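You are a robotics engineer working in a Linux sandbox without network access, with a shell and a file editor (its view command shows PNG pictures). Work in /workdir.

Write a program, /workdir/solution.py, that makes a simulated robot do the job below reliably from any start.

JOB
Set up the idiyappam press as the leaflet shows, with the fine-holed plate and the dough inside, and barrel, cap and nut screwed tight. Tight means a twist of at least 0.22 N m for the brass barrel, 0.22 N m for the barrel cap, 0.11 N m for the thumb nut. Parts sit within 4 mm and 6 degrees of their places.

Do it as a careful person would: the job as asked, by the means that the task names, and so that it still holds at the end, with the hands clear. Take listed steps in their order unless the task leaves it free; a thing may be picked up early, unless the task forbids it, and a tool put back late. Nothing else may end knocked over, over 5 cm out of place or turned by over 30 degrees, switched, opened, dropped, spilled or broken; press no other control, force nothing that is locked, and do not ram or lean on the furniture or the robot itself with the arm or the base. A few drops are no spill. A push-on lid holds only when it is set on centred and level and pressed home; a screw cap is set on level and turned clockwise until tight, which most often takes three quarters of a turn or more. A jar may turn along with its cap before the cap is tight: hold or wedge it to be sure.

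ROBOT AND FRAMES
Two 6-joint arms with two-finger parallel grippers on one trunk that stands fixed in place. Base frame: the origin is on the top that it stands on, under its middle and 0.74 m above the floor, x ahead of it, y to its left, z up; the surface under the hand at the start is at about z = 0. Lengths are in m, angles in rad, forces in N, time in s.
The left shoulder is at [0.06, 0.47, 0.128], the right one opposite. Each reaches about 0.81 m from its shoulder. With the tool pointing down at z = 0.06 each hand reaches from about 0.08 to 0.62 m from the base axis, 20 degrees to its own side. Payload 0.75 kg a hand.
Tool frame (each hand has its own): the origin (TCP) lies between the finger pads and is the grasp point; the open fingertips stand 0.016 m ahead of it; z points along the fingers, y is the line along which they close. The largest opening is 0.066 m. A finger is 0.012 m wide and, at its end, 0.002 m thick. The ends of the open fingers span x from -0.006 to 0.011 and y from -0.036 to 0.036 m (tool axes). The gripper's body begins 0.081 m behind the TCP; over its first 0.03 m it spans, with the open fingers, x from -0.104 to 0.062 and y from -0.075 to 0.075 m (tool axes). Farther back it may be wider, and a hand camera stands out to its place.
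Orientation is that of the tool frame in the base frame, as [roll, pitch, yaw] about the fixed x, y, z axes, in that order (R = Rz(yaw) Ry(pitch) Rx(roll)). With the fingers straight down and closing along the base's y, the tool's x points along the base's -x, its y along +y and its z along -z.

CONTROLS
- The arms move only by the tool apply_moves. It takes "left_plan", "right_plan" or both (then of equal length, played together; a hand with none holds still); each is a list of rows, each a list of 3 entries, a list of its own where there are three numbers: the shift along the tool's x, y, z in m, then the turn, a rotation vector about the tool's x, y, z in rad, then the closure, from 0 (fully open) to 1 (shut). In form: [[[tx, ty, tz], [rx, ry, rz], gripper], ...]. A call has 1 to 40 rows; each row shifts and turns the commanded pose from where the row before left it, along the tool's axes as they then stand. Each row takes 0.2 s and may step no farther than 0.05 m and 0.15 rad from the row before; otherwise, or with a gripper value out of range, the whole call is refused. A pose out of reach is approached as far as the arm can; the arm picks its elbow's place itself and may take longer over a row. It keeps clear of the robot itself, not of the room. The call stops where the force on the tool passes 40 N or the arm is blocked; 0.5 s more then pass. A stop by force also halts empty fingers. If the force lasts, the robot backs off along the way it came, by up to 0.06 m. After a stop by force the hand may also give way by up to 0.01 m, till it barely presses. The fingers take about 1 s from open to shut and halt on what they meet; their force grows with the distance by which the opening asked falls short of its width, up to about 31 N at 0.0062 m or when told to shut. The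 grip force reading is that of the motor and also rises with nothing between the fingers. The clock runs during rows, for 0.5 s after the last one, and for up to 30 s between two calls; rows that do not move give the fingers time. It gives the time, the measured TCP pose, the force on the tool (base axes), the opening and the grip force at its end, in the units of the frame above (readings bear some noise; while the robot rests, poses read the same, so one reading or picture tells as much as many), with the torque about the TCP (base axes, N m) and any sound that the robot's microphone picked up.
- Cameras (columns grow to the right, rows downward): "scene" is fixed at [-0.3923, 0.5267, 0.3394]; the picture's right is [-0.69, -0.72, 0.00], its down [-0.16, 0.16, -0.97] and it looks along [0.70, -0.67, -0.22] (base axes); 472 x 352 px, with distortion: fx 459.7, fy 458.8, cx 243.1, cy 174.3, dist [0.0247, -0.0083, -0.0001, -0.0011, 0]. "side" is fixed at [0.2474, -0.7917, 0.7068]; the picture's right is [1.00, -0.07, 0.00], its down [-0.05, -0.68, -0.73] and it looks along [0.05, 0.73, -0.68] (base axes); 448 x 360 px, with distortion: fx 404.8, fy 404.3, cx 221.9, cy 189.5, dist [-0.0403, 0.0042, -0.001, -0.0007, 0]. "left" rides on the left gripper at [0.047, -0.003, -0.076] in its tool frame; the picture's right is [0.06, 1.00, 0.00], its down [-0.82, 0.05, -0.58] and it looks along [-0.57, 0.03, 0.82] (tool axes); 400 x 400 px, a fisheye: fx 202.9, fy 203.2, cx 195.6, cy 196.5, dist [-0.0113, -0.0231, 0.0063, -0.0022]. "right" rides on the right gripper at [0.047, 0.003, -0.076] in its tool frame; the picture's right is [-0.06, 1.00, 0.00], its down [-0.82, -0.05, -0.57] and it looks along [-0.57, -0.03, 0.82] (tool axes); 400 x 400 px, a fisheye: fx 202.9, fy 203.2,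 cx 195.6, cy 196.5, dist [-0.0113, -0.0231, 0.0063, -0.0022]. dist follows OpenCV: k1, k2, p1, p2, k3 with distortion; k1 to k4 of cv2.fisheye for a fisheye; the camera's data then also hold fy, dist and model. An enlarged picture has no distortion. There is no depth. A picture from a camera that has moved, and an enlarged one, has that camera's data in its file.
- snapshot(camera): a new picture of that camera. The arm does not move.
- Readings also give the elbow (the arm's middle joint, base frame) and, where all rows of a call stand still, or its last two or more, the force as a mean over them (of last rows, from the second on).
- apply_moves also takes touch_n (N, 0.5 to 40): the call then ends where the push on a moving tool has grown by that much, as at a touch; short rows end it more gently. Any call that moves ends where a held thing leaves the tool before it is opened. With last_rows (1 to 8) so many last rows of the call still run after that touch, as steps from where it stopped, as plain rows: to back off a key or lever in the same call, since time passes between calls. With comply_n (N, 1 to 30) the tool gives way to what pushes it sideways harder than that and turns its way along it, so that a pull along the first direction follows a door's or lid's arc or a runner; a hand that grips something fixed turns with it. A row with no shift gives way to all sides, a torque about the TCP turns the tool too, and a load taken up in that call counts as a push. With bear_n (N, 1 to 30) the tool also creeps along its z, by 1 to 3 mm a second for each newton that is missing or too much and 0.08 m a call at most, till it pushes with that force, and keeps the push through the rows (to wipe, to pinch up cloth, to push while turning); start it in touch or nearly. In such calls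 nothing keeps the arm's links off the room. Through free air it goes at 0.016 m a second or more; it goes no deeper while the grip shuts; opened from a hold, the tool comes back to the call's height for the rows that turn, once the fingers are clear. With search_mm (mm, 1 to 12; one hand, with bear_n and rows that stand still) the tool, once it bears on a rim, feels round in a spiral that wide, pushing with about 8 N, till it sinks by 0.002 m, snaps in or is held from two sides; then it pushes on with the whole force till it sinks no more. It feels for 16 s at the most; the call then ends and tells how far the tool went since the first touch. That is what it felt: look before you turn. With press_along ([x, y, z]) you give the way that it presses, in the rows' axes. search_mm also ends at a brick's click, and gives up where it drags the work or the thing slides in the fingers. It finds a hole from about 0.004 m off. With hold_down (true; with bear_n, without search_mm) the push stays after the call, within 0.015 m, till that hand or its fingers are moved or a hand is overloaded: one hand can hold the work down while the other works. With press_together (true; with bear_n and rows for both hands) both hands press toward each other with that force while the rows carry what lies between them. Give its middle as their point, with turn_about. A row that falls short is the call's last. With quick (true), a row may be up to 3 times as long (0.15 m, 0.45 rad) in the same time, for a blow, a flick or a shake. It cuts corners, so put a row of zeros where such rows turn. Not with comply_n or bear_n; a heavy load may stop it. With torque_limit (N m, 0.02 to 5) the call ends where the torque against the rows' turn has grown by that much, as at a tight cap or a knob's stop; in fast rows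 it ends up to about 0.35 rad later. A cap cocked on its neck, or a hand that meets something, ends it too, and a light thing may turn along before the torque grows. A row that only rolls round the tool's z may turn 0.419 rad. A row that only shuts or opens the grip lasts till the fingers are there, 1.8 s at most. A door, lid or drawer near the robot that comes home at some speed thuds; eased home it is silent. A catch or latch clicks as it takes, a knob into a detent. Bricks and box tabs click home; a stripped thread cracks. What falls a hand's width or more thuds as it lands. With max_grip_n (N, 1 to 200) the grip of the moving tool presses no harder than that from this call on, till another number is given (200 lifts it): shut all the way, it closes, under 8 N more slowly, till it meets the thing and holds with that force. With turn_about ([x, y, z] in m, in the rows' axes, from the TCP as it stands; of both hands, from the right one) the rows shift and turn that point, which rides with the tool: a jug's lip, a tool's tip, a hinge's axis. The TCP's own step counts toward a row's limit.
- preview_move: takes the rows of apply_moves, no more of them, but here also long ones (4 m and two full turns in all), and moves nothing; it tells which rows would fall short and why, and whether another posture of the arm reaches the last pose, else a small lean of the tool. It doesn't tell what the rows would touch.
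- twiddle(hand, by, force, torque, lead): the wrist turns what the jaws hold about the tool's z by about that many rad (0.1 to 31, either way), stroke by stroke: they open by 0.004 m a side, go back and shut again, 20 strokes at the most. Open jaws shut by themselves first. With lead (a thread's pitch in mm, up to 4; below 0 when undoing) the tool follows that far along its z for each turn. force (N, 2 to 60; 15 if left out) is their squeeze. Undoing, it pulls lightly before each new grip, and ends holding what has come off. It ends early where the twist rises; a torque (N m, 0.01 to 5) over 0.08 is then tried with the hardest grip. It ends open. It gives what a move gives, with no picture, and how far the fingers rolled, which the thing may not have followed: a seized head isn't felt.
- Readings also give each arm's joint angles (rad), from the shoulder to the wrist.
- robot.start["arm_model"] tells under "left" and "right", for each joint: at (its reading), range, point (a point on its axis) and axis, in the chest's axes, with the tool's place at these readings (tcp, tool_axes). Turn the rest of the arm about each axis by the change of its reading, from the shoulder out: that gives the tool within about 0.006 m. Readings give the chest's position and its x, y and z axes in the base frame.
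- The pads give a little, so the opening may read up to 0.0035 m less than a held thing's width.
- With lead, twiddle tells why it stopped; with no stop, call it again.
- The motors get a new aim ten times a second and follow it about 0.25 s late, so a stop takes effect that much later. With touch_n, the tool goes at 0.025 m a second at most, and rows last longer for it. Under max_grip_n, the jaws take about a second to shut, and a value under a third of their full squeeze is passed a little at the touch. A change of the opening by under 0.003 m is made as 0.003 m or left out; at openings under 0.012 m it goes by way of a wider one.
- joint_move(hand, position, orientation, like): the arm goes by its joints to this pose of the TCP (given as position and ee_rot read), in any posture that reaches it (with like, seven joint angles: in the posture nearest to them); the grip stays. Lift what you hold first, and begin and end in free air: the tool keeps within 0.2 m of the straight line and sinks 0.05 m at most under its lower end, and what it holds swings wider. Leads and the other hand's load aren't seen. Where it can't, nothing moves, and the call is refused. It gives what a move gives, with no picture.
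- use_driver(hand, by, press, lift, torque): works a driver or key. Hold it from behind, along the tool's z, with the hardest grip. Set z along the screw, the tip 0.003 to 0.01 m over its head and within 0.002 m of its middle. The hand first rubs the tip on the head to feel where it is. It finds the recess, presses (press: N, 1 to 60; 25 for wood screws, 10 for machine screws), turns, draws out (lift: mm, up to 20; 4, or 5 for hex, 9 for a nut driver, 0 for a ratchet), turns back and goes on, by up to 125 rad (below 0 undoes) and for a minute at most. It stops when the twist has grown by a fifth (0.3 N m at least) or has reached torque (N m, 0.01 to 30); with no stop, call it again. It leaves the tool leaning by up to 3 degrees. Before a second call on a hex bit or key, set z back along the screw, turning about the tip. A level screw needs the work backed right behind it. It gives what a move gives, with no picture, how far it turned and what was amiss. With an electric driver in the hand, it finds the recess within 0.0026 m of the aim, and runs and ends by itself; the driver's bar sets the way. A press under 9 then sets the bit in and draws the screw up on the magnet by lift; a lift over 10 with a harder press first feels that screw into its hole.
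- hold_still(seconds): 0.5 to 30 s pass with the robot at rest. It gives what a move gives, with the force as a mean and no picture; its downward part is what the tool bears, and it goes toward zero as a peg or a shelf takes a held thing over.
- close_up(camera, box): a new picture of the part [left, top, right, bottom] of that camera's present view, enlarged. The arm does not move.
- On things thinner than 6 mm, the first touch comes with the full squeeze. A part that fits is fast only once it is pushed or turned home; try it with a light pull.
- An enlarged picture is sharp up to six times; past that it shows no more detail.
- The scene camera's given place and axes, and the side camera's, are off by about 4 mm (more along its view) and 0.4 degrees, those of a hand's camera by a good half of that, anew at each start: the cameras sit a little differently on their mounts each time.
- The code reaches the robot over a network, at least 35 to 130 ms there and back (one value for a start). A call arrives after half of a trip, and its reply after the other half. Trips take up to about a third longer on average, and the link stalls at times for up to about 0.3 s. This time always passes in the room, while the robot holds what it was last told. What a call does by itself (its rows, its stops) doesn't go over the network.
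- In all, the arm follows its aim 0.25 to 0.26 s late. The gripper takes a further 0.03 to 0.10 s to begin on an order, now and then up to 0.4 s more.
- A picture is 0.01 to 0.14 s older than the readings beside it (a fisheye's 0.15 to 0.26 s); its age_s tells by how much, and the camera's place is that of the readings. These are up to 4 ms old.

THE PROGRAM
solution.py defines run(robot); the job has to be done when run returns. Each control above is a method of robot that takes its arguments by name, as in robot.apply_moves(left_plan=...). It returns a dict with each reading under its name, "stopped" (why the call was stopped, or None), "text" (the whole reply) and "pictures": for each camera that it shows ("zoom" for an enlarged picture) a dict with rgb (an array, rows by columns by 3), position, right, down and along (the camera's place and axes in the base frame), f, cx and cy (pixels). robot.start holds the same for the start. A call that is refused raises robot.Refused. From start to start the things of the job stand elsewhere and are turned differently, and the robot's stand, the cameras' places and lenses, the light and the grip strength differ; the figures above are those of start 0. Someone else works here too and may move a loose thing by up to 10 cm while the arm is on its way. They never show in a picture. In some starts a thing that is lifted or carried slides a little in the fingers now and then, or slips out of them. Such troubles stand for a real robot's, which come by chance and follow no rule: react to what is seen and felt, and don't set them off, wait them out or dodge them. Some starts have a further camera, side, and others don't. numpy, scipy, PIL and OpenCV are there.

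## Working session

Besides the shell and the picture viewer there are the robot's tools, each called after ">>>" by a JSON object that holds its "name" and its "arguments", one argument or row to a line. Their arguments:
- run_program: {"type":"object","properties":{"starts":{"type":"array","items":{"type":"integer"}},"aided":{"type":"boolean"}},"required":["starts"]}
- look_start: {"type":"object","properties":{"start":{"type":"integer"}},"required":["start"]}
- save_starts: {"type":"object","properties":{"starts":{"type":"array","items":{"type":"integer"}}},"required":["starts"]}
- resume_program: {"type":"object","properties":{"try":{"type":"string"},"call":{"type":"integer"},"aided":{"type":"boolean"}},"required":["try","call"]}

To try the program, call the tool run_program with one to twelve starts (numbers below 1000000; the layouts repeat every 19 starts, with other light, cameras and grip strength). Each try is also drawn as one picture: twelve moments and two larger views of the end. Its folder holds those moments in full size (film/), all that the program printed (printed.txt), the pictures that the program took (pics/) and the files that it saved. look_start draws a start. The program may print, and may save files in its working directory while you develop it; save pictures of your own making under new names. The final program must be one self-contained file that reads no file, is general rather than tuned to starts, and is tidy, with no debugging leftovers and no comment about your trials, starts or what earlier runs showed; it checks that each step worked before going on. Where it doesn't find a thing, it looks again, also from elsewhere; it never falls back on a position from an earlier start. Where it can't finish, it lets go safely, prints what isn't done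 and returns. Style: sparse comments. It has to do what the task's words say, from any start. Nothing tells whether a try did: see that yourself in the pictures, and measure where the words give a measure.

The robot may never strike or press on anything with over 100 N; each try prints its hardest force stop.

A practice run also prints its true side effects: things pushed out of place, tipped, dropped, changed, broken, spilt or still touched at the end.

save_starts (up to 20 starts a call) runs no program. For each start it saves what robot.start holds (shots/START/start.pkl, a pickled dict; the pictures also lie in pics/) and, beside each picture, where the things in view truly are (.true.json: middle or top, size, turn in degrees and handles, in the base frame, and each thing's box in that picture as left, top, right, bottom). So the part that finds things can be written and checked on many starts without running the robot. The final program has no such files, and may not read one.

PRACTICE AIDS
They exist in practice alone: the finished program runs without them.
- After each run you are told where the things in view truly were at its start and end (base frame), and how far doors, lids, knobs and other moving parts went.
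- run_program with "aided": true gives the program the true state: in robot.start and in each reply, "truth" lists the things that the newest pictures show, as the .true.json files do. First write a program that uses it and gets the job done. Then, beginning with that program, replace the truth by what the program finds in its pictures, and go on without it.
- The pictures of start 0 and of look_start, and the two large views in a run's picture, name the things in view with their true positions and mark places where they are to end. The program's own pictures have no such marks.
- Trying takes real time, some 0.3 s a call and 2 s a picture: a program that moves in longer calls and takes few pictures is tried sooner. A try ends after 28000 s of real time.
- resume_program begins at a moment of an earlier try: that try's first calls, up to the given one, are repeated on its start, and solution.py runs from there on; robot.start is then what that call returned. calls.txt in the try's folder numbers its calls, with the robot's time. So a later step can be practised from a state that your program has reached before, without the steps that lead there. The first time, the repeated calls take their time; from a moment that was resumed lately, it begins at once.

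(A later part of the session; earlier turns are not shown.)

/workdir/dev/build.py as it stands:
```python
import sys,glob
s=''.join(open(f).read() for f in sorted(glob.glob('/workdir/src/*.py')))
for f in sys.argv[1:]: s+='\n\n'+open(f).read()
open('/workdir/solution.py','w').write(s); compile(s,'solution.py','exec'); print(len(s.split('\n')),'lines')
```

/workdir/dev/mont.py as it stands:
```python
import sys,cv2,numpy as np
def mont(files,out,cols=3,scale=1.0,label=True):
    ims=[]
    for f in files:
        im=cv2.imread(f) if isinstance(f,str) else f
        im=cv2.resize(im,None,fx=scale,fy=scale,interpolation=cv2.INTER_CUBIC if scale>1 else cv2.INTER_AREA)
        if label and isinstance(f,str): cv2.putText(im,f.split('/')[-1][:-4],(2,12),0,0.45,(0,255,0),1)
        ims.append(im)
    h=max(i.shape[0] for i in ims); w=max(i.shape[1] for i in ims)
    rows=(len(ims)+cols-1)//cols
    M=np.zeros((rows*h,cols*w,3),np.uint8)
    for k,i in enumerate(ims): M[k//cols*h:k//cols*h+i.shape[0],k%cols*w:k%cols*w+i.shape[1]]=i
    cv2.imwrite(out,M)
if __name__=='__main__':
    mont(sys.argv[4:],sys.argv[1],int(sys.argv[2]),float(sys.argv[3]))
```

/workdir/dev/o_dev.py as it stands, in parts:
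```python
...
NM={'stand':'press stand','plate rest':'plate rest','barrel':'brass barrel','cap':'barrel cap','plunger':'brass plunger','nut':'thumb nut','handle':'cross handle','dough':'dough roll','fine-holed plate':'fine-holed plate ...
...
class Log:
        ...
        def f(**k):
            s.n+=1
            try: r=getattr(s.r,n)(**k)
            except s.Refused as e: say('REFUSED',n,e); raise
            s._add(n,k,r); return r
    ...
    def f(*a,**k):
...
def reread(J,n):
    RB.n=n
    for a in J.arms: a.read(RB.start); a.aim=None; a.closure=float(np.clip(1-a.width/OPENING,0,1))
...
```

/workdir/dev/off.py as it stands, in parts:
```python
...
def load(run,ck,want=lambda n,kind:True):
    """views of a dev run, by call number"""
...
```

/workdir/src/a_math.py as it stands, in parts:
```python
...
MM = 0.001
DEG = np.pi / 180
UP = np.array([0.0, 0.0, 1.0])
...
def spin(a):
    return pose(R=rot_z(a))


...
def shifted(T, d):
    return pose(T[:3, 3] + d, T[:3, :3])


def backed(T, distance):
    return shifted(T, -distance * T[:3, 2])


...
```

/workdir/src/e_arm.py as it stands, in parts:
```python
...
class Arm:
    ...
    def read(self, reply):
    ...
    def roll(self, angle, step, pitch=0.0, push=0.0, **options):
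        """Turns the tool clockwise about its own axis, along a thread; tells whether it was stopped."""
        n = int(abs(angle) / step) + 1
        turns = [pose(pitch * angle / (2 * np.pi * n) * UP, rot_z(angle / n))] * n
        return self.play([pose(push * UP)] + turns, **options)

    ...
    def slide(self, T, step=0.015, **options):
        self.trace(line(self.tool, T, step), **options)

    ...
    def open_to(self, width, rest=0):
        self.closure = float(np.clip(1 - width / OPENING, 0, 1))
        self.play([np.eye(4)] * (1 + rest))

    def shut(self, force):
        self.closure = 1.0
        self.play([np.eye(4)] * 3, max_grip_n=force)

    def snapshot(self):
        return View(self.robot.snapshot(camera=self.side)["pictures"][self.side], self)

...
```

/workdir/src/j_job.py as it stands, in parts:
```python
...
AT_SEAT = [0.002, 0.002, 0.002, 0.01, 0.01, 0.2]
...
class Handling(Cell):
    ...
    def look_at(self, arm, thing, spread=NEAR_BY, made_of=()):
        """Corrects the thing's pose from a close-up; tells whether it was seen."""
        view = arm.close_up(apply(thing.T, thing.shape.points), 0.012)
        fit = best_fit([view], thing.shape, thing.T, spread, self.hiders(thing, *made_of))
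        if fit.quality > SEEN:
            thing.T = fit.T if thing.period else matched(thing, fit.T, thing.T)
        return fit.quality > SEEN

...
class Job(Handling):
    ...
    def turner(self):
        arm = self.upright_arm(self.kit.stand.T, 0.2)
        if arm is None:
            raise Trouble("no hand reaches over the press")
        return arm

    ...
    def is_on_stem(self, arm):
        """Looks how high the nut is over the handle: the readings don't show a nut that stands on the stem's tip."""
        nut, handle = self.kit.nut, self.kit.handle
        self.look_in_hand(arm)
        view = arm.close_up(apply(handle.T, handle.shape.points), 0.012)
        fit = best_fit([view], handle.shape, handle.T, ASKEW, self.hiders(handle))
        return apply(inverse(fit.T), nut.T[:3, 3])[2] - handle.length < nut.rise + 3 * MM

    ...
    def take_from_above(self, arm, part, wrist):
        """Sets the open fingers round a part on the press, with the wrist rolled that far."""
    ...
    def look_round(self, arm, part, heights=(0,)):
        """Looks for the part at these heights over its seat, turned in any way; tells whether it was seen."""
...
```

```bash
cd /workdir; grep "==" runs/069_start61/log.txt | tail -3; cat > dev/o_t.py <<'E'
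def go(J):
    reread(J,666); K=J.kit; J.fitted=list(K.parts); J.tight=[K.barrel,K.cap,K.nut]; arm=J.turner()
    for a in J.arms: a.load=a.in_hand=None
    z=lambda:'/'.join(f"{RB.truth[NM[n]]['centre'][2]*1e3:.0f}" for n in('dough','plunger','handle','nut'))
    RB.snapshot(camera='scene'); print('start',z())
    RB.hold_still(seconds=25); RB.snapshot(camera='scene'); print('held',z())
    K.nut.T=shifted(K.nut.T,(0.2115-K.nut.T[2,3])*UP)
    J.look_round(arm,K.handle)
    def trial(lift,final,force=200,wait=1):
        J.take_from_above(arm,K.nut,0); z0=K.nut.T[2,3]; out=[f'seen {z0*1e3:.1f}',z()]
        arm.shut(force); T=arm.tool; out+=['shut',z()]
        arm.slide(shifted(T,(0.215+lift-z0)*UP),step=0.002,rest=wait,free=False); out+=[f'up {(arm.tool[2,3]-T[2,3])*1e3:.1f}',z()]
        if final!=lift:
            arm.slide(shifted(T,(0.215+final-z0)*UP),step=0.001,rest=wait,free=False); out+=[f'down {(arm.tool[2,3]-T[2,3])*1e3:.1f}',z()]
        arm.open_to(K.nut.opening,rest=1); out+=['open',z()]
        arm.slide(backed(arm.tool,K.nut.away),rest=2); out+=['back',z()]
        RB.hold_still(seconds=5); RB.snapshot(camera='scene'); out+=['5s',z()]
        J.look_at(arm,K.nut,AT_SEAT)
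        print(lift*1e3,final*1e3,force,*out)
    for lift,final in((3,0),(0,0),(-4,-4),(1,1),(-4,-4),(3,3),(-4,-4),(6,6),(4,0),(4,-1),(4,-2),(4,1),(4,0)):
        trial(lift*MM,final*MM)
def run(robot,_run=run):
    global RESUME
    RESUME=sorted(glob.glob('/workdir/runs/069_start61/ck_*.pkl'),key=lambda f:int(f.split('_')[-1][:-4]))[-1]; _run(robot)
E
python3 dev/build.py dev/o_dev.py dev/o_t.py; tail -3 runs/069_start61/calls.txt | cut -c1-200; sed -n 667,669p runs/069_start61/calls.txt | cut -c1-100
```

```text
 391  556  == mount handle: ck_391
 444  634  == mount nut: ck_444
 478  684   == tighten nut: ck_478
2158 lines
667 978.1 s apply_moves
668 979.1 s apply_moves
669 983.5 s apply_moves
667 978.1 s apply_moves
668 979.1 s apply_moves
669 983.5 s apply_moves
```

>>> {"name": "resume_program", "arguments": {
  "try": "069_start61",
  "call": 666,
  "aided": true
}}

```text
start 61: the program ran to its end; ended at 1225 s after 169 calls; force stops 0; side effects: none; picture: runs/070_start61/film.png
truly, at the start (base frame, m): press stand middle [0.234, 0.031, 0.036], turned 131.0 degrees; fine-holed plate middle [0.366, 0.3, 0.026], turned -93.0 degrees; dough roll middle [0.247, 0.365, 0.027], turned -91.0 degrees; brass plunger middle [0.121, -0.147, 0.053], turned 55.0 degrees; cross handle middle [0.186, -0.241, 0.008], turned -150.0 degrees; brass barrel middle [0.073, 0.209, 0.04], turned -71.0 degrees; barrel cap middle [0.366, -0.195, 0.012], turned 124.0 degrees; thumb nut middle [0.085, -0.069, 0.01], turned 110.0 degrees; slotted plate middle [0.361, 0.22, 0.026], turned -63.0 degrees; plate rest middle [0.366, 0.3, 0.011], turned -93.0 degrees; leaflet middle [0.546, -0.04, 0.133], turned -94.0 degrees; star plate middle [0.37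, 0.38, 0.026], turned -93.0 degrees; steel saucer middle [0.247, 0.365, 0.006], turned -91.0 degrees
truly, at the end (base frame, m): press stand middle [0.234, 0.031, 0.036], turned 131.0 degrees; fine-holed plate middle [0.234, 0.032, 0.072], turned -33.0 degrees; dough roll middle [0.236, 0.031, 0.096], turned -47.0 degrees; brass plunger middle [0.234, 0.031, 0.169], turned -140.0 degrees; cross handle middle [0.233, 0.031, 0.203], turned 128.0 degrees; brass barrel middle [0.234, 0.031, 0.1], turned 140.0 degrees; barrel cap middle [0.234, 0.031, 0.14], turned -129.0 degrees; thumb nut middle [0.234, 0.031, 0.22], turned -139.0 degrees; slotted plate middle [0.361, 0.22, 0.026], turned -63.0 degrees; leaflet middle [0.546, -0.04, 0.133], turned -94.0 degrees; plate rest middle [0.366, 0.3, 0.011], turned -93.0 degrees; steel saucer middle [0.246, 0.365, 0.006], turned -91.0 degrees; star plate middle [0.37, 0.38, 0.026], turned -93.0 degrees
start 96/169/203/220
held 96/169/203/220
3.0 0.0 200 seen 211.5 96/169/203/220 shut 96/169/203/220 up 3.9 98/173/207/224 down 4.1 98/173/207/224 open 97/171/205/222 back 96/169/203/220 5s 96/169/203/220
0.0 0.0 200 seen 211.7 96/169/203/220 shut 96/170/204/221 up 2.3 98/173/206/223 open 96/170/204/221 back 96/169/203/220 5s 96/169/203/220
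-4.0 -4.0 200 seen 211.7 96/169/203/220 shut 96/169/203/220 up 0.2 96/170/203/221 open 96/169/203/220 back 96/169/203/220 5s 96/169/203/220
1.0 1.0 200 seen 211.9 96/169/203/220 shut 96/169/203/220 up 3.1 98/173/206/224 open 96/170/204/221 back 96/169/203/220 5s 96/169/203/220
-4.0 -4.0 200 seen 211.7 96/169/203/220 shut 96/170/203/221 up -1.0 95/169/202/220 open 95/169/202/220 back 95/169/202/220 5s 95/169/202/220
3.0 3.0 200 seen 211.7 95/169/202/220 shut 96/170/204/221 up 3.1 98/173/207/224 open 97/171/205/222 back 96/169/203/220 5s 96/169/203/220
-4.0 -4.0 200 seen 211.8 96/169/203/220 shut 96/170/203/221 up -1.2 95/168/202/219 open 95/169/203/220 back 95/169/203/220 5s 95/169/203/220
6.0 6.0 200 seen 211.9 95/169/203/220 shut 96/169/203/220 up 5.2 99/174/208/225 open 97/172/205/222 back 97/171/204/222 5s 97/171/204/222
4.0 0.0 200 seen 213.2 97/171/204/222 shut 98/173/206/224 up 2.3 99/175/209/226 down 0.5 99/174/207/224 open 97/172/205/222 back 97/171/204/222 5s 97/171/204/222
4.0 -1.0 200 seen 213.0 97/171/204/222 shut 97/171/205/222 up 2.7 98/174/207/225 down 2.0 98/173/207/224 open 97/171/205/222 back 97/171/204/222 5s 97/171/204/222
4.0 -2.0 200 seen 213.5 97/171/204/222 shut 97/171/205/222 up 2.3 98/173/207/224 down 0.1 97/171/205/222 open 96/169/203/220 back 96/169/203/220 5s 96/169/203/220
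4.0 1.0 200 seen 211.8 96/169/203/220 shut 96/170/203/220 up 3.9 98/174/207/225 down 3.1 98/173/206/224 open 96/170/204/221 back 96/169/203/220 5s 96/169/203/220
4.0 0.0 200 seen 212.1 96/169/203/220 shut 96/170/204/221 up 3.7 99/174/207/225 down 2.3 98/173/206/224 open 96/170/204/221 back 96/169/203/220 5s 96/169/203/220
```

```bash
cd /workdir; ls runs/070_start61 | grep -v "^v0\|ck_"; ls runs/070_start61/film; python3 -c "
from PIL import Image; im=Image.open('/workdir/runs/070_start61/film.png'); print(im.size)"; python3 - <<'E'
import json,glob
f=sorted(glob.glob('/workdir/shots/0/pics/*side*.true.json')+glob.glob('/workdir/start0/pics/*.true.json'))
print(f)
d=json.load(open(f[0]))
print(json.dumps(d)[:2500])
E
```

```text
calls.txt
film
film.png
log.pkl
log.txt
pics
printed.txt
solution.py
00_0s.png
01_62s.png
02_132s.png
03_208s.png
04_329s.png
05_509s.png
06_778s.png
07_960s.png
08_1036s.png
09_1106s.png
10_1173s.png
11_1225s.png
(1280, 1000)
['/workdir/shots/0/pics/000_side.true.json']
{"time_s": 0.0, "things": [{"name": "press stand", "centre": [0.288, -0.08, 0.036], "size": [0.16, 0.16, 0.072], "yaw": -119.0, "tilt": 0, "foot_top_z": [0.0, 0.072], "box": [186, 173, 251, 228]}, {"name": "fine-holed plate", "centre": [0.416, 0.177, 0.026], "size": [0.046, 0.046, 0.008], "yaw": -92.0, "tilt": 0, "foot_top_z": [0.022, 0.03], "box": [249, 128, 264, 139]}, {"name": "dough roll", "centre": [0.211, 0.283, 0.027], "size": [0.039, 0.039, 0.045], "yaw": -58.0, "tilt": 0, "foot_top_z": [0.004, 0.049], "box": [179, 108, 192, 126]}, {"name": "brass plunger", "centre": [0.253, -0.29, 0.053], "size": [0.041, 0.041, 0.105], "yaw": 158.0, "tilt": 0, "foot_top_z": [0.0, 0.105], "box": [199, 243, 218, 284]}, {"name": "cross handle", "centre": [0.437, -0.178, 0.008], "size": [0.14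, 0.024, 0.016], "yaw": -89.0, "tilt": 0, "foot_top_z": [0.0, 0.016], "box": [276, 204, 299, 254]}, {"name": "brass barrel", "centre": [0.24, 0.124, 0.029], "size": [0.063, 0.063, 0.08], "yaw": 37.0, "tilt": 97, "foot_top_z": [-0.007, 0.065], "box": [179, 134, 213, 162]}, {"name": "barrel cap", "centre": [0.287, -0.397, 0.012], "size": [0.057, 0.057, 0.024], "yaw": 59.0, "tilt": 0, "foot_top_z": [0.0, 0.024], "box": [214, 303, 245, 335]}, {"name": "thumb nut", "centre": [0.536, -0.312, 0.01], "size": [0.028, 0.028, 0.019], "yaw": -102.0, "tilt": 0, "foot_top_z": [0.0, 0.019], "box": [337, 266, 353, 281]}, {"name": "slotted plate", "centre": [0.413, 0.097, 0.026], "size": [0.046, 0.046, 0.008], "yaw": -62.0, "tilt": 0, "foot_top_z": [0.022, 0.03], "box": [251, 144, 268, 157]}, {"name": "plate rest", "centre": [0.416, 0.177, 0.011], "size": [0.235, 0.06, 0.022], "yaw": -92.0, "tilt": 0, "foot_top_z": [0.0, 0.022], "box": [244, 117, 271, 166]}, {"name": "star plate", "centre": [0.418, 0.257, 0.026], "size": [0.046, 0.046, 0.008], "yaw": -92.0, "tilt": 0, "foot_top_z": [0.022, 0.03], "box": [246, 113, 262, 124]}, {"name": "leaflet", "centre": [0.645, -0.022, 0.133], "size": [0.42, 0.193, 0.265], "yaw": -84.0, "tilt": 0, "foot_top_z": [0.0, 0.265], "box": [293, 50, 457, 248]}, {"name": "steel saucer", "centre": [0.211, 0.283, 0.006], "size": [0.096, 0.094, 0.011], "yaw": -58.0, "tilt": 0, "foot_top_z": [0.0, 0.011], "box": [171, 114, 202, 131]}]}
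```

View /workdir/runs/070_start61/film.png

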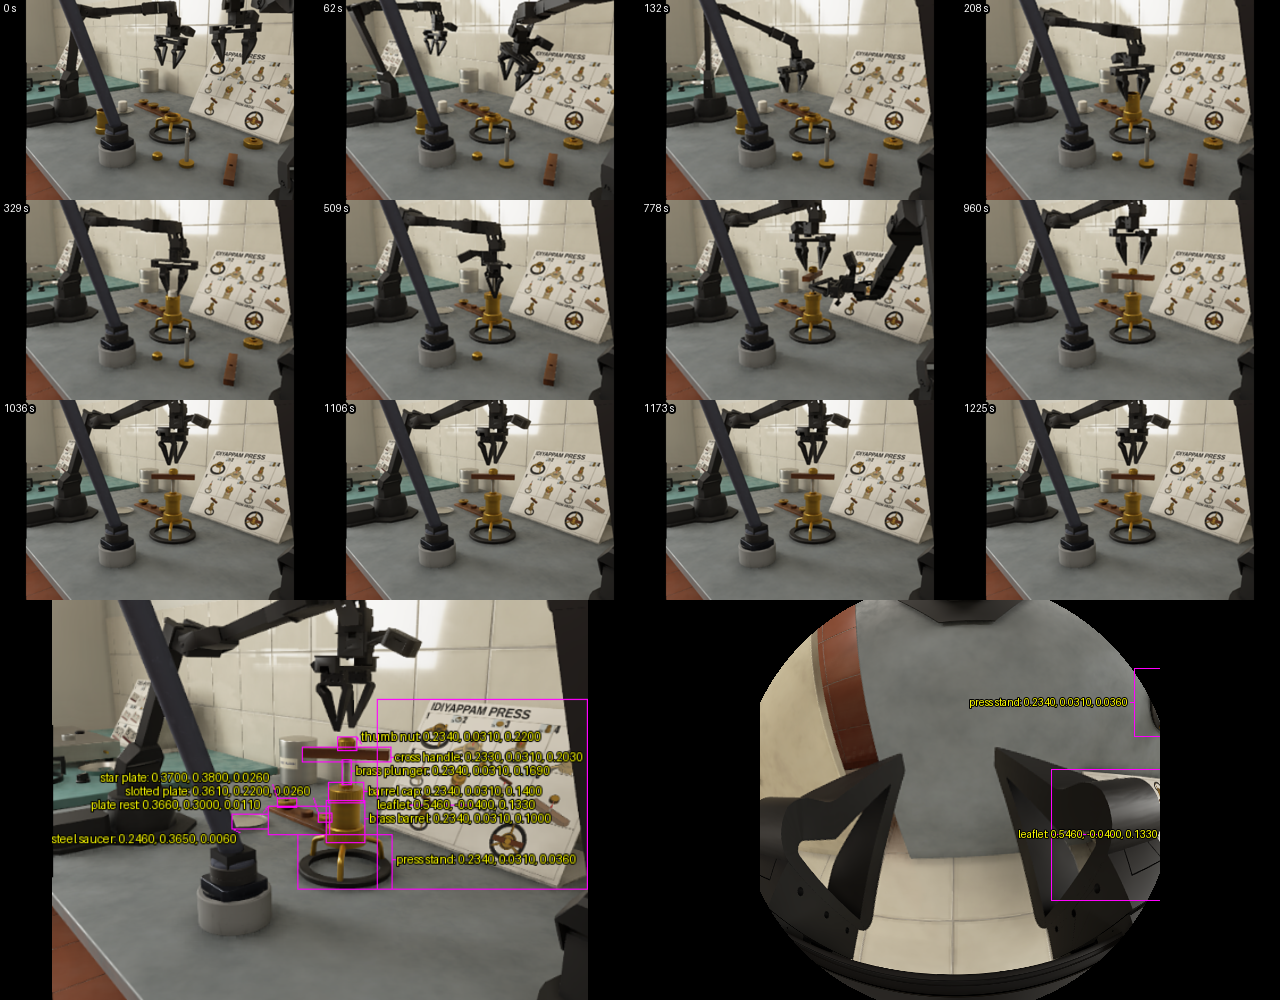

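```bash
cd /workdir; python3 - <<'E'
import pickle,glob
def show(run,calls=None):
    L=pickle.load(open(run+'/log.pkl','rb')); last=None
    for n,k,r in (L if calls else L[::-1]):
        T={t['name']:t for t in r.get('truth') or []}
        if 'dough roll' in T and 'brass plunger' in T and (calls is None or r['call'] in calls):
            d,p,b,pl=T['dough roll'],T['brass plunger'],T['brass barrel'],T['fine-holed plate']
            s=f"d {d['centre']} {d['size']} y{d['yaw']} t{d['tilt']} {d['foot_top_z']} | p {p['centre']} t{p['tilt']} y{p['yaw']} {p['foot_top_z']} | b {b['centre']} plate {pl['centre']} {pl['tilt']}"
            if s!=last: print(run[-8:],r['call'],s)
            last=s
            if calls is None: break
for run in sorted(glob.glob('/workdir/runs/069_*')): show(run)
show('/workdir/runs/070_start61',range(667,840,12))
E
```

```text
_start25 712 d [0.224, -0.086, 0.098] [0.039, 0.039, 0.045] y-43.0 t0 [0.075, 0.12] | p [0.223, -0.086, 0.172] t0 y-94.0 [0.119, 0.224] | b [0.223, -0.086, 0.1] plate [0.223, -0.086, 0.072] 0
_start27 697 d [0.271, 0.031, 0.104] [0.039, 0.039, 0.045] y-29.0 t5 [0.08, 0.129] | p [0.266, 0.024, 0.182] t8 y-60.0 [0.126, 0.238] | b [0.27, 0.032, 0.106] plate [0.271, 0.034, 0.078] 5
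_start31 628 d [0.26, -0.102, 0.096] [0.039, 0.039, 0.045] y-4.0 t0 [0.074, 0.119] | p [0.258, -0.101, 0.17] t0 y-90.0 [0.117, 0.223] | b [0.258, -0.102, 0.1] plate [0.258, -0.102, 0.072] 0
_start33 834 d [0.227, -0.012, 0.099] [0.039, 0.039, 0.045] y82.0 t180 [0.076, 0.121] | p [0.228, -0.013, 0.174] t0 y32.0 [0.121, 0.226] | b [0.229, -0.013, 0.1] plate [0.229, -0.013, 0.072] 0
_start36 667 d [0.333, 0.068, 0.097] [0.039, 0.039, 0.045] y14.0 t0 [0.075, 0.12] | p [0.332, 0.068, 0.171] t0 y48.0 [0.118, 0.224] | b [0.332, 0.069, 0.1] plate [0.331, 0.068, 0.072] 0
_start39 813 d [0.234, 0.106, 0.098] [0.039, 0.039, 0.045] y-142.0 t0 [0.076, 0.121] | p [0.232, 0.106, 0.173] t0 y106.0 [0.121, 0.226] | b [0.233, 0.106, 0.1] plate [0.233, 0.106, 0.072] 0
_start43 722 d [0.203, 0.026, 0.096] [0.039, 0.039, 0.045] y-92.0 t0 [0.074, 0.119] | p [0.203, 0.023, 0.171] t0 y112.0 [0.118, 0.223] | b [0.203, 0.024, 0.1] plate [0.203, 0.024, 0.072] 0
_start48 759 d [0.23, -0.107, 0.097] [0.039, 0.039, 0.045] y5.0 t0 [0.075, 0.12] | p [0.228, -0.105, 0.171] t0 y-28.0 [0.119, 0.224] | b [0.229, -0.105, 0.1] plate [0.229, -0.105, 0.072] 0
_start61 669 d [0.236, 0.031, 0.096] [0.039, 0.039, 0.045] y-46.0 t0 [0.073, 0.118] | p [0.234, 0.031, 0.169] t0 y-138.0 [0.117, 0.222] | b [0.234, 0.031, 0.1] plate [0.234, 0.032, 0.072] 0
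_start68 667 d [0.201, 0.04, 0.098] [0.039, 0.039, 0.045] y16.0 t0 [0.076, 0.121] | p [0.2, 0.041, 0.173] t0 y104.0 [0.121, 0.226] | b [0.2, 0.04, 0.1] plate [0.199, 0.04, 0.072] 0
_start75 695 d [0.357, -0.093, 0.098] [0.039, 0.039, 0.045] y117.0 t0 [0.076, 0.121] | p [0.357, -0.094, 0.173] t0 y-19.0 [0.121, 0.226] | b [0.358, -0.094, 0.1] plate [0.358, -0.094, 0.072] 0
_start91 738 d [0.188, -0.03, 0.098] [0.039, 0.039, 0.045] y-30.0 t0 [0.076, 0.121] | p [0.186, -0.03, 0.173] t0 y125.0 [0.121, 0.226] | b [0.186, -0.031, 0.1] plate [0.187, -0.031, 0.072] 0
_start61 667 d [0.236, 0.031, 0.096] [0.039, 0.039, 0.045] y-46.0 t0 [0.073, 0.118] | p [0.234, 0.031, 0.169] t0 y-138.0 [0.117, 0.222] | b [0.234, 0.031, 0.1] plate [0.234, 0.032, 0.072] 0
_start61 679 d [0.236, 0.031, 0.097] [0.039, 0.039, 0.045] y-46.0 t0 [0.074, 0.119] | p [0.234, 0.031, 0.171] t0 y-138.0 [0.119, 0.224] | b [0.234, 0.031, 0.1] plate [0.234, 0.032, 0.072] 0
_start61 691 d [0.236, 0.031, 0.096] [0.039, 0.039, 0.045] y-46.0 t0 [0.073, 0.118] | p [0.234, 0.031, 0.169] t0 y-138.0 [0.117, 0.222] | b [0.234, 0.031, 0.1] plate [0.234, 0.032, 0.072] 0
_start61 703 d [0.236, 0.031, 0.096] [0.039, 0.039, 0.045] y-46.0 t0 [0.073, 0.118] | p [0.234, 0.031, 0.17] t0 y-138.0 [0.117, 0.222] | b [0.234, 0.031, 0.1] plate [0.234, 0.032, 0.072] 0
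_start61 715 d [0.236, 0.031, 0.096] [0.039, 0.039, 0.045] y-46.0 t0 [0.073, 0.118] | p [0.234, 0.031, 0.169] t0 y-138.0 [0.117, 0.222] | b [0.234, 0.031, 0.1] plate [0.234, 0.032, 0.072] 0
_start61 739 d [0.236, 0.031, 0.095] [0.039, 0.039, 0.045] y-46.0 t0 [0.073, 0.118] | p [0.234, 0.03, 0.169] t0 y-138.0 [0.117, 0.222] | b [0.234, 0.031, 0.1] plate [0.234, 0.032, 0.072] 0
_start61 751 d [0.236, 0.031, 0.096] [0.039, 0.039, 0.045] y-46.0 t0 [0.073, 0.118] | p [0.234, 0.031, 0.169] t0 y-139.0 [0.117, 0.222] | b [0.234, 0.031, 0.1] plate [0.234, 0.032, 0.072] 0
_start61 763 d [0.236, 0.031, 0.095] [0.039, 0.039, 0.045] y-46.0 t0 [0.073, 0.118] | p [0.234, 0.031, 0.169] t0 y-139.0 [0.117, 0.222] | b [0.234, 0.031, 0.1] plate [0.234, 0.032, 0.072] 0
_start61 775 d [0.236, 0.031, 0.097] [0.039, 0.039, 0.045] y-46.0 t0 [0.074, 0.119] | p [0.234, 0.031, 0.171] t0 y-139.0 [0.118, 0.223] | b [0.234, 0.031, 0.1] plate [0.234, 0.032, 0.072] 0
_start61 799 d [0.236, 0.031, 0.097] [0.039, 0.039, 0.045] y-46.0 t0 [0.074, 0.119] | p [0.234, 0.032, 0.171] t0 y-139.0 [0.118, 0.223] | b [0.234, 0.031, 0.1] plate [0.234, 0.032, 0.072] 0
_start61 811 d [0.236, 0.031, 0.096] [0.039, 0.039, 0.045] y-47.0 t0 [0.073, 0.118] | p [0.234, 0.031, 0.169] t0 y-140.0 [0.117, 0.222] | b [0.234, 0.031, 0.1] plate [0.234, 0.032, 0.072] 0
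```

```bash
cd /workdir; cat > dev/o_t.py <<'E'
def go(J):
    reread(J,666); K=J.kit; J.fitted=list(K.parts); J.tight=[K.barrel,K.cap,K.nut]; arm=J.turner()
    for a in J.arms: a.load=a.in_hand=None
    def z():
        f=lambda t:(t['centre'][2]+sum(t['foot_top_z']))/3*1e3
        return '/'.join(f"{f(RB.truth[NM[n]]):.1f}" for n in('dough','plunger'))
    K.nut.T=shifted(K.nut.T,(0.2115-K.nut.T[2,3])*UP)
    J.look_round(arm,K.handle)
    def trial(lift,final,turn=0,after=0,reset=False):
        J.take_from_above(arm,K.nut,0); z0=K.nut.T[2,3]; out=[z()]
        arm.shut(200); T=arm.tool
        arm.slide(shifted(T,(0.215+lift-z0)*UP),step=0.002,rest=3,free=False); out+=[f'up',z()]
        if turn: T=T@spin(turn*DEG); arm.slide(shifted(T,(0.215+lift-z0)*UP),rest=1,free=False)
        if final!=lift:
            arm.slide(shifted(T,(0.215+final-z0)*UP),step=0.001,rest=2,free=False); out+=[f'down',z()]
        if after: arm.roll(after*DEG,0.08); out+=['turned',z()]
        arm.open_to(K.nut.opening,rest=1)
        arm.slide(backed(arm.tool,K.nut.away),rest=4); out+=['END',z(),RB.truth['dough roll']['centre'][:2]]
        J.look_at(arm,K.nut,AT_SEAT)
        if not reset: print(round(lift*1e3),round(final*1e3),turn,after,*out)
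    for a in ((8,0),(8,0),(8,0),(8,8),(8,0,60),(8,0,-60),(8,0,0,60),(8,0,0,-60),(0,0,0,60),(8,4),(8,-1,0,30)):
        for k in range(2): trial(a[0]*MM,a[1]*MM,*a[2:])
        trial(-4*MM,-4*MM,reset=True)
def run(robot,_run=run):
    global RESUME
    RESUME=sorted(glob.glob('/workdir/runs/069_start61/ck_*.pkl'),key=lambda f:int(f.split('_')[-1][:-4]))[-1]; _run(robot)
E
python3 dev/build.py dev/o_dev.py dev/o_t.py
```

```text
2160 lines
```

>>> {"name": "resume_program", "arguments": {
  "try": "069_start61",
  "call": 666,
  "aided": true
}}

```text
start 61: the program ran to its end; ended at 983 s after 7 calls; force stops 0; side effects: none; picture: runs/071_start61/film.png
truly, at the start (base frame, m): press stand middle [0.234, 0.031, 0.036], turned 131.0 degrees; fine-holed plate middle [0.366, 0.3, 0.026], turned -93.0 degrees; dough roll middle [0.247, 0.365, 0.027], turned -91.0 degrees; brass plunger middle [0.121, -0.147, 0.053], turned 55.0 degrees; cross handle middle [0.186, -0.241, 0.008], turned -150.0 degrees; brass barrel middle [0.073, 0.209, 0.04], turned -71.0 degrees; barrel cap middle [0.366, -0.195, 0.012], turned 124.0 degrees; thumb nut middle [0.085, -0.069, 0.01], turned 110.0 degrees; slotted plate middle [0.361, 0.22, 0.026], turned -63.0 degrees; plate rest middle [0.366, 0.3, 0.011], turned -93.0 degrees; leaflet middle [0.546, -0.04, 0.133], turned -94.0 degrees; star plate middle [0.37, 0.38, 0.026], turned -93.0 degrees; steel saucer middle [0.247, 0.365, 0.006], turned -91.0 degrees
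truly, at the end (base frame, m): press stand middle [0.234, 0.031, 0.036], turned 131.0 degrees; brass plunger middle [0.234, 0.031, 0.169], turned -138.0 degrees; cross handle middle [0.234, 0.031, 0.203], turned 131.0 degrees; brass barrel middle [0.234, 0.031, 0.1], turned 140.0 degrees; barrel cap middle [0.234, 0.031, 0.14], turned -129.0 degrees; thumb nut middle [0.234, 0.031, 0.22], turned -136.0 degrees; slotted plate middle [0.361, 0.22, 0.026], turned -63.0 degrees; leaflet middle [0.546, -0.04, 0.133], turned -94.0 degrees; plate rest middle [0.366, 0.3, 0.011], turned -93.0 degrees; steel saucer middle [0.246, 0.365, 0.006], turned -91.0 degrees; star plate middle [0.37, 0.38, 0.026], turned -93.0 degrees
Traceback (most recent call last):
  File "solution.py", line 2124, in run
    go(JOB)
    ~~^^^^^
  File "solution.py", line 2155, in go
    for k in range(2): trial(a[0]*MM,a[1]*MM,*a[2:])
                       ~~~~~^^^^^^^^^^^^^^^^^^^^^^^^
  File "solution.py", line 2143, in trial
    J.take_from_above(arm,K.nut,0); z0=K.nut.T[2,3]; out=[z()]
                                                          ~^^
  File "solution.py", line 2139, in z
    return '/'.join(f"{f(RB.truth[NM[n]]):.1f}" for n in('dough','plunger'))
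           ~~~~~~~~^^^^^^^^^^^^^^^^^^^^^^^^^^^^^^^^^^^^^^^^^^^^^^^^^^^^^^^^^
  File "solution.py", line 2139, in <genexpr>
    return '/'.join(f"{f(RB.truth[NM[n]]):.1f}" for n in('dough','plunger'))
                         ~~~~~~~~^^^^^^^
KeyError: 'dough roll'
```

```bash
cd /workdir; sed -i "s/^    J.look_round(arm,K.handle)$/    RB.snapshot(camera='scene'); J.look_round(arm,K.handle)/" dev/o_t.py; python3 dev/build.py dev/o_dev.py dev/o_t.py
```

```text
2160 lines
```

>>> {"name": "resume_program", "arguments": {
  "try": "069_start61",
  "call": 666,
  "aided": true
}}

```text
start 61: the program ran to its end; ended at 982 s after 7 calls; force stops 0; side effects: none; picture: runs/072_start61/film.png
truly, at the start (base frame, m): press stand middle [0.234, 0.031, 0.036], turned 131.0 degrees; fine-holed plate middle [0.366, 0.3, 0.026], turned -93.0 degrees; dough roll middle [0.247, 0.365, 0.027], turned -91.0 degrees; brass plunger middle [0.121, -0.147, 0.053], turned 55.0 degrees; cross handle middle [0.186, -0.241, 0.008], turned -150.0 degrees; brass barrel middle [0.073, 0.209, 0.04], turned -71.0 degrees; barrel cap middle [0.366, -0.195, 0.012], turned 124.0 degrees; thumb nut middle [0.085, -0.069, 0.01], turned 110.0 degrees; slotted plate middle [0.361, 0.22, 0.026], turned -63.0 degrees; plate rest middle [0.366, 0.3, 0.011], turned -93.0 degrees; leaflet middle [0.546, -0.04, 0.133], turned -94.0 degrees; star plate middle [0.37, 0.38, 0.026], turned -93.0 degrees; steel saucer middle [0.247, 0.365, 0.006], turned -91.0 degrees
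truly, at the end (base frame, m): press stand middle [0.234, 0.031, 0.036], turned 131.0 degrees; brass plunger middle [0.234, 0.031, 0.169], turned -138.0 degrees; cross handle middle [0.234, 0.031, 0.203], turned 131.0 degrees; brass barrel middle [0.234, 0.031, 0.1], turned 140.0 degrees; barrel cap middle [0.234, 0.031, 0.14], turned -129.0 degrees; thumb nut middle [0.234, 0.031, 0.22], turned -136.0 degrees; slotted plate middle [0.361, 0.22, 0.026], turned -63.0 degrees; leaflet middle [0.546, -0.04, 0.133], turned -94.0 degrees; plate rest middle [0.366, 0.3, 0.011], turned -93.0 degrees; steel saucer middle [0.246, 0.365, 0.006], turned -91.0 degrees; star plate middle [0.37, 0.38, 0.026], turned -93.0 degrees
Traceback (most recent call last):
  File "solution.py", line 2124, in run
    go(JOB)
    ~~^^^^^
  File "solution.py", line 2155, in go
    for k in range(2): trial(a[0]*MM,a[1]*MM,*a[2:])
                       ~~~~~^^^^^^^^^^^^^^^^^^^^^^^^
  File "solution.py", line 2143, in trial
    J.take_from_above(arm,K.nut,0); z0=K.nut.T[2,3]; out=[z()]
                                                          ~^^
  File "solution.py", line 2139, in z
    return '/'.join(f"{f(RB.truth[NM[n]]):.1f}" for n in('dough','plunger'))
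           ~~~~~~~~^^^^^^^^^^^^^^^^^^^^^^^^^^^^^^^^^^^^^^^^^^^^^^^^^^^^^^^^^
  File "solution.py", line 2139, in <genexpr>
    return '/'.join(f"{f(RB.truth[NM[n]]):.1f}" for n in('dough','plunger'))
                         ~~~~~~~~^^^^^^^
KeyError: 'dough roll'
```

```bash
cd /workdir; grep -n "look_round(arm,K.handle)" runs/072_start61/solution.py dev/o_t.py; tail -8 runs/072_start61/calls.txt; python3 - <<'E'
import pickle
for r in ('070','072'):
    L=pickle.load(open(f'/workdir/runs/{r}_start61/log.pkl','rb'))
    for n,k,x in L[:4]: print(r,n,x['call'],[t['name'] for t in x.get('truth') or []])
E
```

```text
runs/072_start61/solution.py:2141:    RB.snapshot(camera='scene'); J.look_round(arm,K.handle)
dev/o_t.py:8:    RB.snapshot(camera='scene'); J.look_round(arm,K.handle)
666 977.0 s close_up
667 977.1 s snapshot
668 977.3 s close_up
669 979.1 s apply_moves
670 979.1 s close_up
671 980.6 s joint_move
672 981.6 s apply_moves
673 982.4 s apply_moves
070 start 0 ['press stand', 'fine-holed plate', 'dough roll', 'brass plunger', 'cross handle', 'brass barrel', 'barrel cap', 'thumb nut', 'slotted plate', 'leaflet', 'plate rest', 'steel saucer', 'star plate']
070 snapshot 667 ['press stand', 'fine-holed plate', 'dough roll', 'brass plunger', 'cross handle', 'brass barrel', 'barrel cap', 'thumb nut', 'slotted plate', 'leaflet', 'plate rest', 'steel saucer', 'star plate']
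070 hold_still 668 ['press stand', 'fine-holed plate', 'dough roll', 'brass plunger', 'cross handle', 'brass barrel', 'barrel cap', 'thumb nut', 'slotted plate', 'leaflet', 'plate rest', 'steel saucer', 'star plate']
070 snapshot 669 ['press stand', 'fine-holed plate', 'dough roll', 'brass plunger', 'cross handle', 'brass barrel', 'barrel cap', 'thumb nut', 'slotted plate', 'leaflet', 'plate rest', 'steel saucer', 'star plate']
072 start 0 ['press stand', 'brass plunger', 'cross handle', 'brass barrel', 'barrel cap', 'thumb nut', 'slotted plate', 'leaflet', 'plate rest', 'steel saucer', 'star plate']
072 snapshot 667 ['press stand', 'brass plunger', 'cross handle', 'brass barrel', 'barrel cap', 'thumb nut', 'slotted plate', 'leaflet', 'plate rest', 'steel saucer', 'star plate']
072 close_up 668 ['press stand', 'brass plunger', 'cross handle', 'brass barrel', 'barrel cap', 'thumb nut', 'slotted plate', 'leaflet', 'plate rest', 'steel saucer', 'star plate']
072 apply_moves 669 ['press stand', 'brass plunger', 'cross handle', 'brass barrel', 'barrel cap', 'thumb nut', 'slotted plate', 'leaflet', 'plate rest', 'steel saucer', 'star plate']
```

```bash
cd /workdir; sed -i "s/for n in('dough','plunger'))/for n in('plunger',))/; s/,RB.truth\['dough roll'\]\['centre'\]\[:2\]\]/]/" dev/o_t.py; python3 dev/build.py dev/o_dev.py dev/o_t.py
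```

```text
2160 lines
```

>>> {"name": "resume_program", "arguments": {
  "try": "069_start61",
  "call": 666,
  "aided": true
}}

```text
start 61: the program ran to its end; ended at 1449 s after 372 calls; force stops 0; side effects: none; picture: runs/073_start61/film.png
truly, at the start (base frame, m): press stand middle [0.234, 0.031, 0.036], turned 131.0 degrees; fine-holed plate middle [0.366, 0.3, 0.026], turned -93.0 degrees; dough roll middle [0.247, 0.365, 0.027], turned -91.0 degrees; brass plunger middle [0.121, -0.147, 0.053], turned 55.0 degrees; cross handle middle [0.186, -0.241, 0.008], turned -150.0 degrees; brass barrel middle [0.073, 0.209, 0.04], turned -71.0 degrees; barrel cap middle [0.366, -0.195, 0.012], turned 124.0 degrees; thumb nut middle [0.085, -0.069, 0.01], turned 110.0 degrees; slotted plate middle [0.361, 0.22, 0.026], turned -63.0 degrees; plate rest middle [0.366, 0.3, 0.011], turned -93.0 degrees; leaflet middle [0.546, -0.04, 0.133], turned -94.0 degrees; star plate middle [0.37, 0.38, 0.026], turned -93.0 degrees; steel saucer middle [0.247, 0.365, 0.006], turned -91.0 degrees
truly, at the end (base frame, m): press stand middle [0.234, 0.031, 0.036], turned 131.0 degrees; brass plunger middle [0.233, 0.031, 0.171], turned 39.0 degrees; cross handle middle [0.234, 0.031, 0.205], turned -52.0 degrees; brass barrel middle [0.234, 0.031, 0.1], turned 140.0 degrees; barrel cap middle [0.234, 0.031, 0.14], turned -129.0 degrees; thumb nut middle [0.233, 0.031, 0.222], turned 41.0 degrees; slotted plate middle [0.361, 0.22, 0.026], turned -63.0 degrees; leaflet middle [0.546, -0.04, 0.133], turned -94.0 degrees; plate rest middle [0.366, 0.3, 0.011], turned -93.0 degrees; steel saucer middle [0.246, 0.365, 0.006], turned -91.0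 degrees; star plate middle [0.37, 0.38, 0.026], turned -93.0 degrees
8 0 0 0 169.3 up 176.7 down 173.3 END 170.7
8 0 0 0 170.7 up 177.3 down 172.7 END 169.3
8 0 0 0 169.3 up 175.7 down 173.3 END 169.3
8 0 0 0 169.3 up 177.7 down 173.3 END 169.3
8 0 0 0 169.3 up 177.3 down 173.0 END 169.3
8 0 0 0 169.3 up 177.0 down 173.7 END 169.3
8 8 0 0 169.3 up 176.7 END 169.3
8 8 0 0 169.3 up 177.0 END 169.3
8 0 60 0 169.3 up 178.0 down 173.3 END 173.3
8 0 60 0 173.3 up 178.3 down 173.7 END 173.3
8 0 -60 0 173.3 up 177.0 down 173.3 END 173.3
8 0 -60 0 173.3 up 177.3 down 173.3 END 169.3
8 0 0 60 169.3 up 176.7 down 173.0 turned 174.0 END 173.3
8 0 0 60 173.3 up 177.3 down 172.7 turned 173.7 END 173.3
8 0 0 -60 173.3 up 176.7 down 173.3 turned 173.3 END 173.3
8 0 0 -60 173.3 up 175.3 down 172.7 turned 173.0 END 171.3
0 0 0 60 170.7 up 173.3 turned 173.7 END 173.3
0 0 0 60 173.3 up 173.3 turned 172.0 END 173.3
8 4 0 0 173.3 up 177.0 down 176.3 END 173.3
8 4 0 0 173.3 up 177.7 down 173.7 END 173.3
8 -1 0 30 173.3 up 175.7 down 173.3 turned 173.0 END 173.3
8 -1 0 30 173.3 up 177.3 down 173.3 turned 173.3 END 171.0
```

```bash
cd /workdir; python3 - <<'E'
import glob,re,pickle,numpy as np
rows=[]
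for run in sorted(glob.glob('/workdir/runs/0[56][0-9]_*')):
    try: t=open(run+'/log.txt').read()
    except: continue
    if 'turn_handle' not in t: continue
    tail=t[t.rfind('turn_handle'):]
    if '-> mount' not in tail: continue
    S=re.findall(r'fit stand q\S+ d \[.*?\] at \[(.*?)\] L\S+ err \[(.*?)\]',tail); H=re.findall(r'fit handle q\S+ d \[.*?\] at \[(.*?)\] L\S+ err \[(.*?)\]',tail)
    if not H: continue
    out=[]
    for s,h in zip(S,H):
        sz=float(s[0].split()[2]); hz=float(h[0].split()[2]); he=float(h[1].split()[2])
        out.append((round(hz-sz-199,1),round(hz-he-199)))
    rows+=out; print(run[-10:],out,end='; ')
r=np.array(rows); print(); 
for v in np.unique(r[:,1]): m=r[r[:,1]==v,0]; print(v,len(m),m.mean().round(2),m.std().round(2),m.min(),m.max())
E
```

```text
55_start44 [(-2.0, -2), (-2.4, -2), (-2.7, -3)]; 55_start45 [(-1.9, -3), (-2.5, -3)]; 55_start49 [(-0.1, 0), (0.1, 0)]; 55_start56 [(-2.9, -2), (-2.5, -2)]; 55_start58 [(-2.7, -3), (-2.4, -3)]; 55_start60 [(0.3, 0), (-1.9, -2)]; 55_start62 [(-0.8, -2), (-2.5, -3)]; 55_start65 [(-2.0, -2), (-0.3, 0)]; 55_start67 [(-0.2, 0), (0.1, 0)]; 69_start25 [(-2.7, -3), (-1.8, -2)]; 69_start31 [(-3.3, -4), (-1.2, -4)]; 69_start33 [(0.5, 0), (-0.3, 0)]; 69_start36 [(-2.5, -2), (-2.4, -3)]; 69_start39 [(-0.9, 0), (-0.3, 0)]; 69_start43 [(-1.4, -2), (-2.7, -3)]; 69_start48 [(-0.4, 0), (-1.8, -2)]; 69_start61 [(-3.7, -4), (-2.3, -4)]; 69_start68 [(0.0, 0), (0.0, 0)]; 69_start75 [(-2.3, -3), (-0.8, 0), (-0.3, 0)]; 69_start91 [(-0.6, 0), (-0.1, 0)]; 
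-4.0 4 -2.62 0.97 -3.7 -1.2
-3.0 10 -2.48 0.24 -2.7 -1.9
-2.0 11 -2.0 0.55 -2.9 -0.8
0.0 17 -0.19 0.35 -0.9 0.5
```

```bash
cd /workdir; python3 - <<'E'
import glob,re,numpy as np
for run in sorted(glob.glob('/workdir/runs/0[3-6][0-9]_*')):
    try: t=open(run+'/log.txt').read()
    except: continue
    out=[]
    for m in re.finditer(r'(\d+) +\d+ +is_on_stem.*\n.*fit nut q(\S+) d \[.*?\] at \[(.*?)\] L\S+ err \[(.*?)\]\n.*fit handle q(\S+) d \[.*?\] at \[(.*?)\] L(\S+) err \[(.*?)\]\n.*-> is_on_stem (\w+)',t):
        n,ne,h,he=[float(m[i].split()[2]) for i in(3,4,6,8)]
        out.append(f"{m[1]}:{n-h-16:.1f}|{n-ne-h+he-16:.1f}(n{ne:+.1f} h{he:+.1f} L{m[7]}){m[9][0]}")
    if out: print(run[-10:],*out)
E
grep -n "class Fit" -A75 src/d_view.py
```

```text
55_start44 523:7.0|5.8(n+0.7 h-0.5 L0.3)T
55_start45 462:6.8|5.8(n+1.2 h+0.2 L0.8)T
55_start49 468:6.9|5.8(n+0.9 h-0.2 L2.0)T
55_start56 531:7.1|6.8(n-0.0 h-0.3 L1.1)T
55_start58 455:7.0|5.9(n+1.0 h-0.1 L1.5)T
55_start60 478:7.0|6.8(n+0.6 h+0.4 L2.8)T
55_start62 536:7.0|5.8(n+1.4 h+0.2 L2.0)T
55_start65 489:6.9|5.9(n+1.5 h+0.5 L0.8)T
55_start67 454:6.7|5.8(n+1.4 h+0.5 L0.3)T
66_start53 454:7.0|6.8(n+1.4 h+1.2 L0.8)T
68_start72 470:6.8|6.8(n+1.4 h+1.4 L0.5)T
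69_start25 521:7.2|5.8(n+1.3 h-0.1 L0.4)T
69_start27 577:9.1|5.8(n+1.2 h-2.1 L1.0)F 580:9.0|5.8(n+1.4 h-1.8 L0.5)F 596:9.2|5.8(n+1.5 h-1.9 L1.1)F 599:8.9|5.8(n+1.5 h-1.6 L1.0)F 666:9.2|5.9(n+1.7 h-1.6 L1.1)F 669:9.1|5.8(n+1.0 h-2.3 L1.1)F 687:9.6|5.8(n+1.3 h-2.5 L0.6)F 690:9.2|6.8(n+1.3 h-1.1 L1.2)F
69_start31 431:6.4|5.8(n+1.1 h+0.5 L0.4)T
69_start33 658:7.1|5.8(n+1.5 h+0.2 L0.2)T
69_start36 466:7.4|5.8(n+1.6 h-0.0 L0.9)T
69_start39 619:7.6|5.8(n+0.7 h-1.1 L1.1)T
69_start43 532:6.9|6.8(n+0.8 h+0.7 L3.0)T
69_start48 583:6.5|5.8(n+1.7 h+1.0 L1.1)T
69_start61 468:8.3|5.8(n+1.1 h-1.4 L0.7)F 471:8.2|6.8(n+0.6 h-0.8 L0.7)T
69_start68 461:6.7|5.8(n+1.2 h+0.3 L3.2)T
69_start75 495:7.0|5.8(n+1.2 h+0.0 L0.7)T
69_start91 472:7.0|5.8(n+0.9 h-0.3 L0.4)T
116:class Fit:
117-    """Moves a shape till its edges lie on those in the views.
118-
119-    spread is how far it may stray from the guess, in shifts and turns along the given axes.
120-    """
121-
122-    def __init__(self, views, shape, guess, spread, hiders=(), blurs=FINE, axes=np.eye(3)):
123-        self.T, self.quality = guess, 0.0
124-        root = np.kron(np.eye(2), axes) / spread
125-        for blur in blurs:
126-            found = [edges for edges in (self.edges(view, shape, hiders, blur) for view in views) if edges]
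127-            if not found:
128-                self.quality = 0.0
129-                return
130-            J, weights, offsets, strengths = (np.concatenate(column) for column in zip(*found))
131-            step, back = np.zeros(6), gap(guess, self.T)
132-            prior = root @ root.T * max(weights.sum() / 10, 1)  # the edge points' errors go together
133-            for _ in range(8):
134-                vote = strengths * np.exp(-0.5 * ((offsets - (J @ step)[:, None]) / blur) ** 2)
135-                total = vote.sum(1)
136-                trust = weights * total / (total + 0.15)
137-                weighted = J * trust[:, None] / blur ** 2
138-                self.information = J.T @ weighted
139-                wanted = (vote * offsets).sum(1) / (total + 1e-9)
140-                step = np.linalg.solve(self.information + prior, weighted.T @ wanted + prior @ back)
141-            self.T, self.quality = nudge(self.T, step), trust.sum() / weights.sum()
142-
143-    def edges(self, view, shape, hiders, blur):
144-        """How the shape's visible edge points move across the picture with its pose, and the edges near them."""
145-        X, tangents, weights = view.visible_edges(shape, self.T, hiders)
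146-        if len(X) < 6:
147-            return None
148-        P = apply(self.T, X)
149-        uv, across, offsets, strengths = view.edges_near(P, tangents @ self.T[:3, :3].T, int(2.5 * blur + 2))
150-        G = np.stack([((view.project(P + e * 1e-5) - uv) * across).sum(1) / 1e-5 for e in np.eye(3)], 1)
151-        return np.c_[G, np.cross(P - self.T[:3, 3], G)], weights, offsets, strengths
152-
153-
154-quality = operator.attrgetter("quality")
155-
156-
157-def best_fit(views, shape, guess, spread, hiders=(), axes=np.eye(3), good=0.7):
158-    """Fits from the guess and from poses round it, till one fit is good."""
159-    steps = np.kron(np.eye(2), axes) * spread
160-    loosest = [steps[:, i] for i in np.argsort(-norm(steps, axis=0) * ([1] * 3 + [shape.radius] * 2 + [0]))[:3]]
161-    tries = [(0, FINE), (0, WIDE[2:]), (0, WIDE)] + [(k * d, WIDE[1:]) for d in loosest for k in (-0.6, 0.6)]
162-    best = None
163-    for step, blurs in tries:
164-        fit = Fit(views, shape, nudge(guess, step + np.zeros(6)), spread, hiders, blurs, axes)
165-        if best is None or fit.quality > best.quality:
166-            best = fit
167-        if best.quality > good:
168-            break
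169-    return best
```

```bash
cd /workdir; python3 dev/mont.py /tmp/m.png 3 1 runs/069_start27/v0579.jpg runs/069_start27/v0567.jpg runs/069_start61/v0470.jpg
```

```text
(no output)
```

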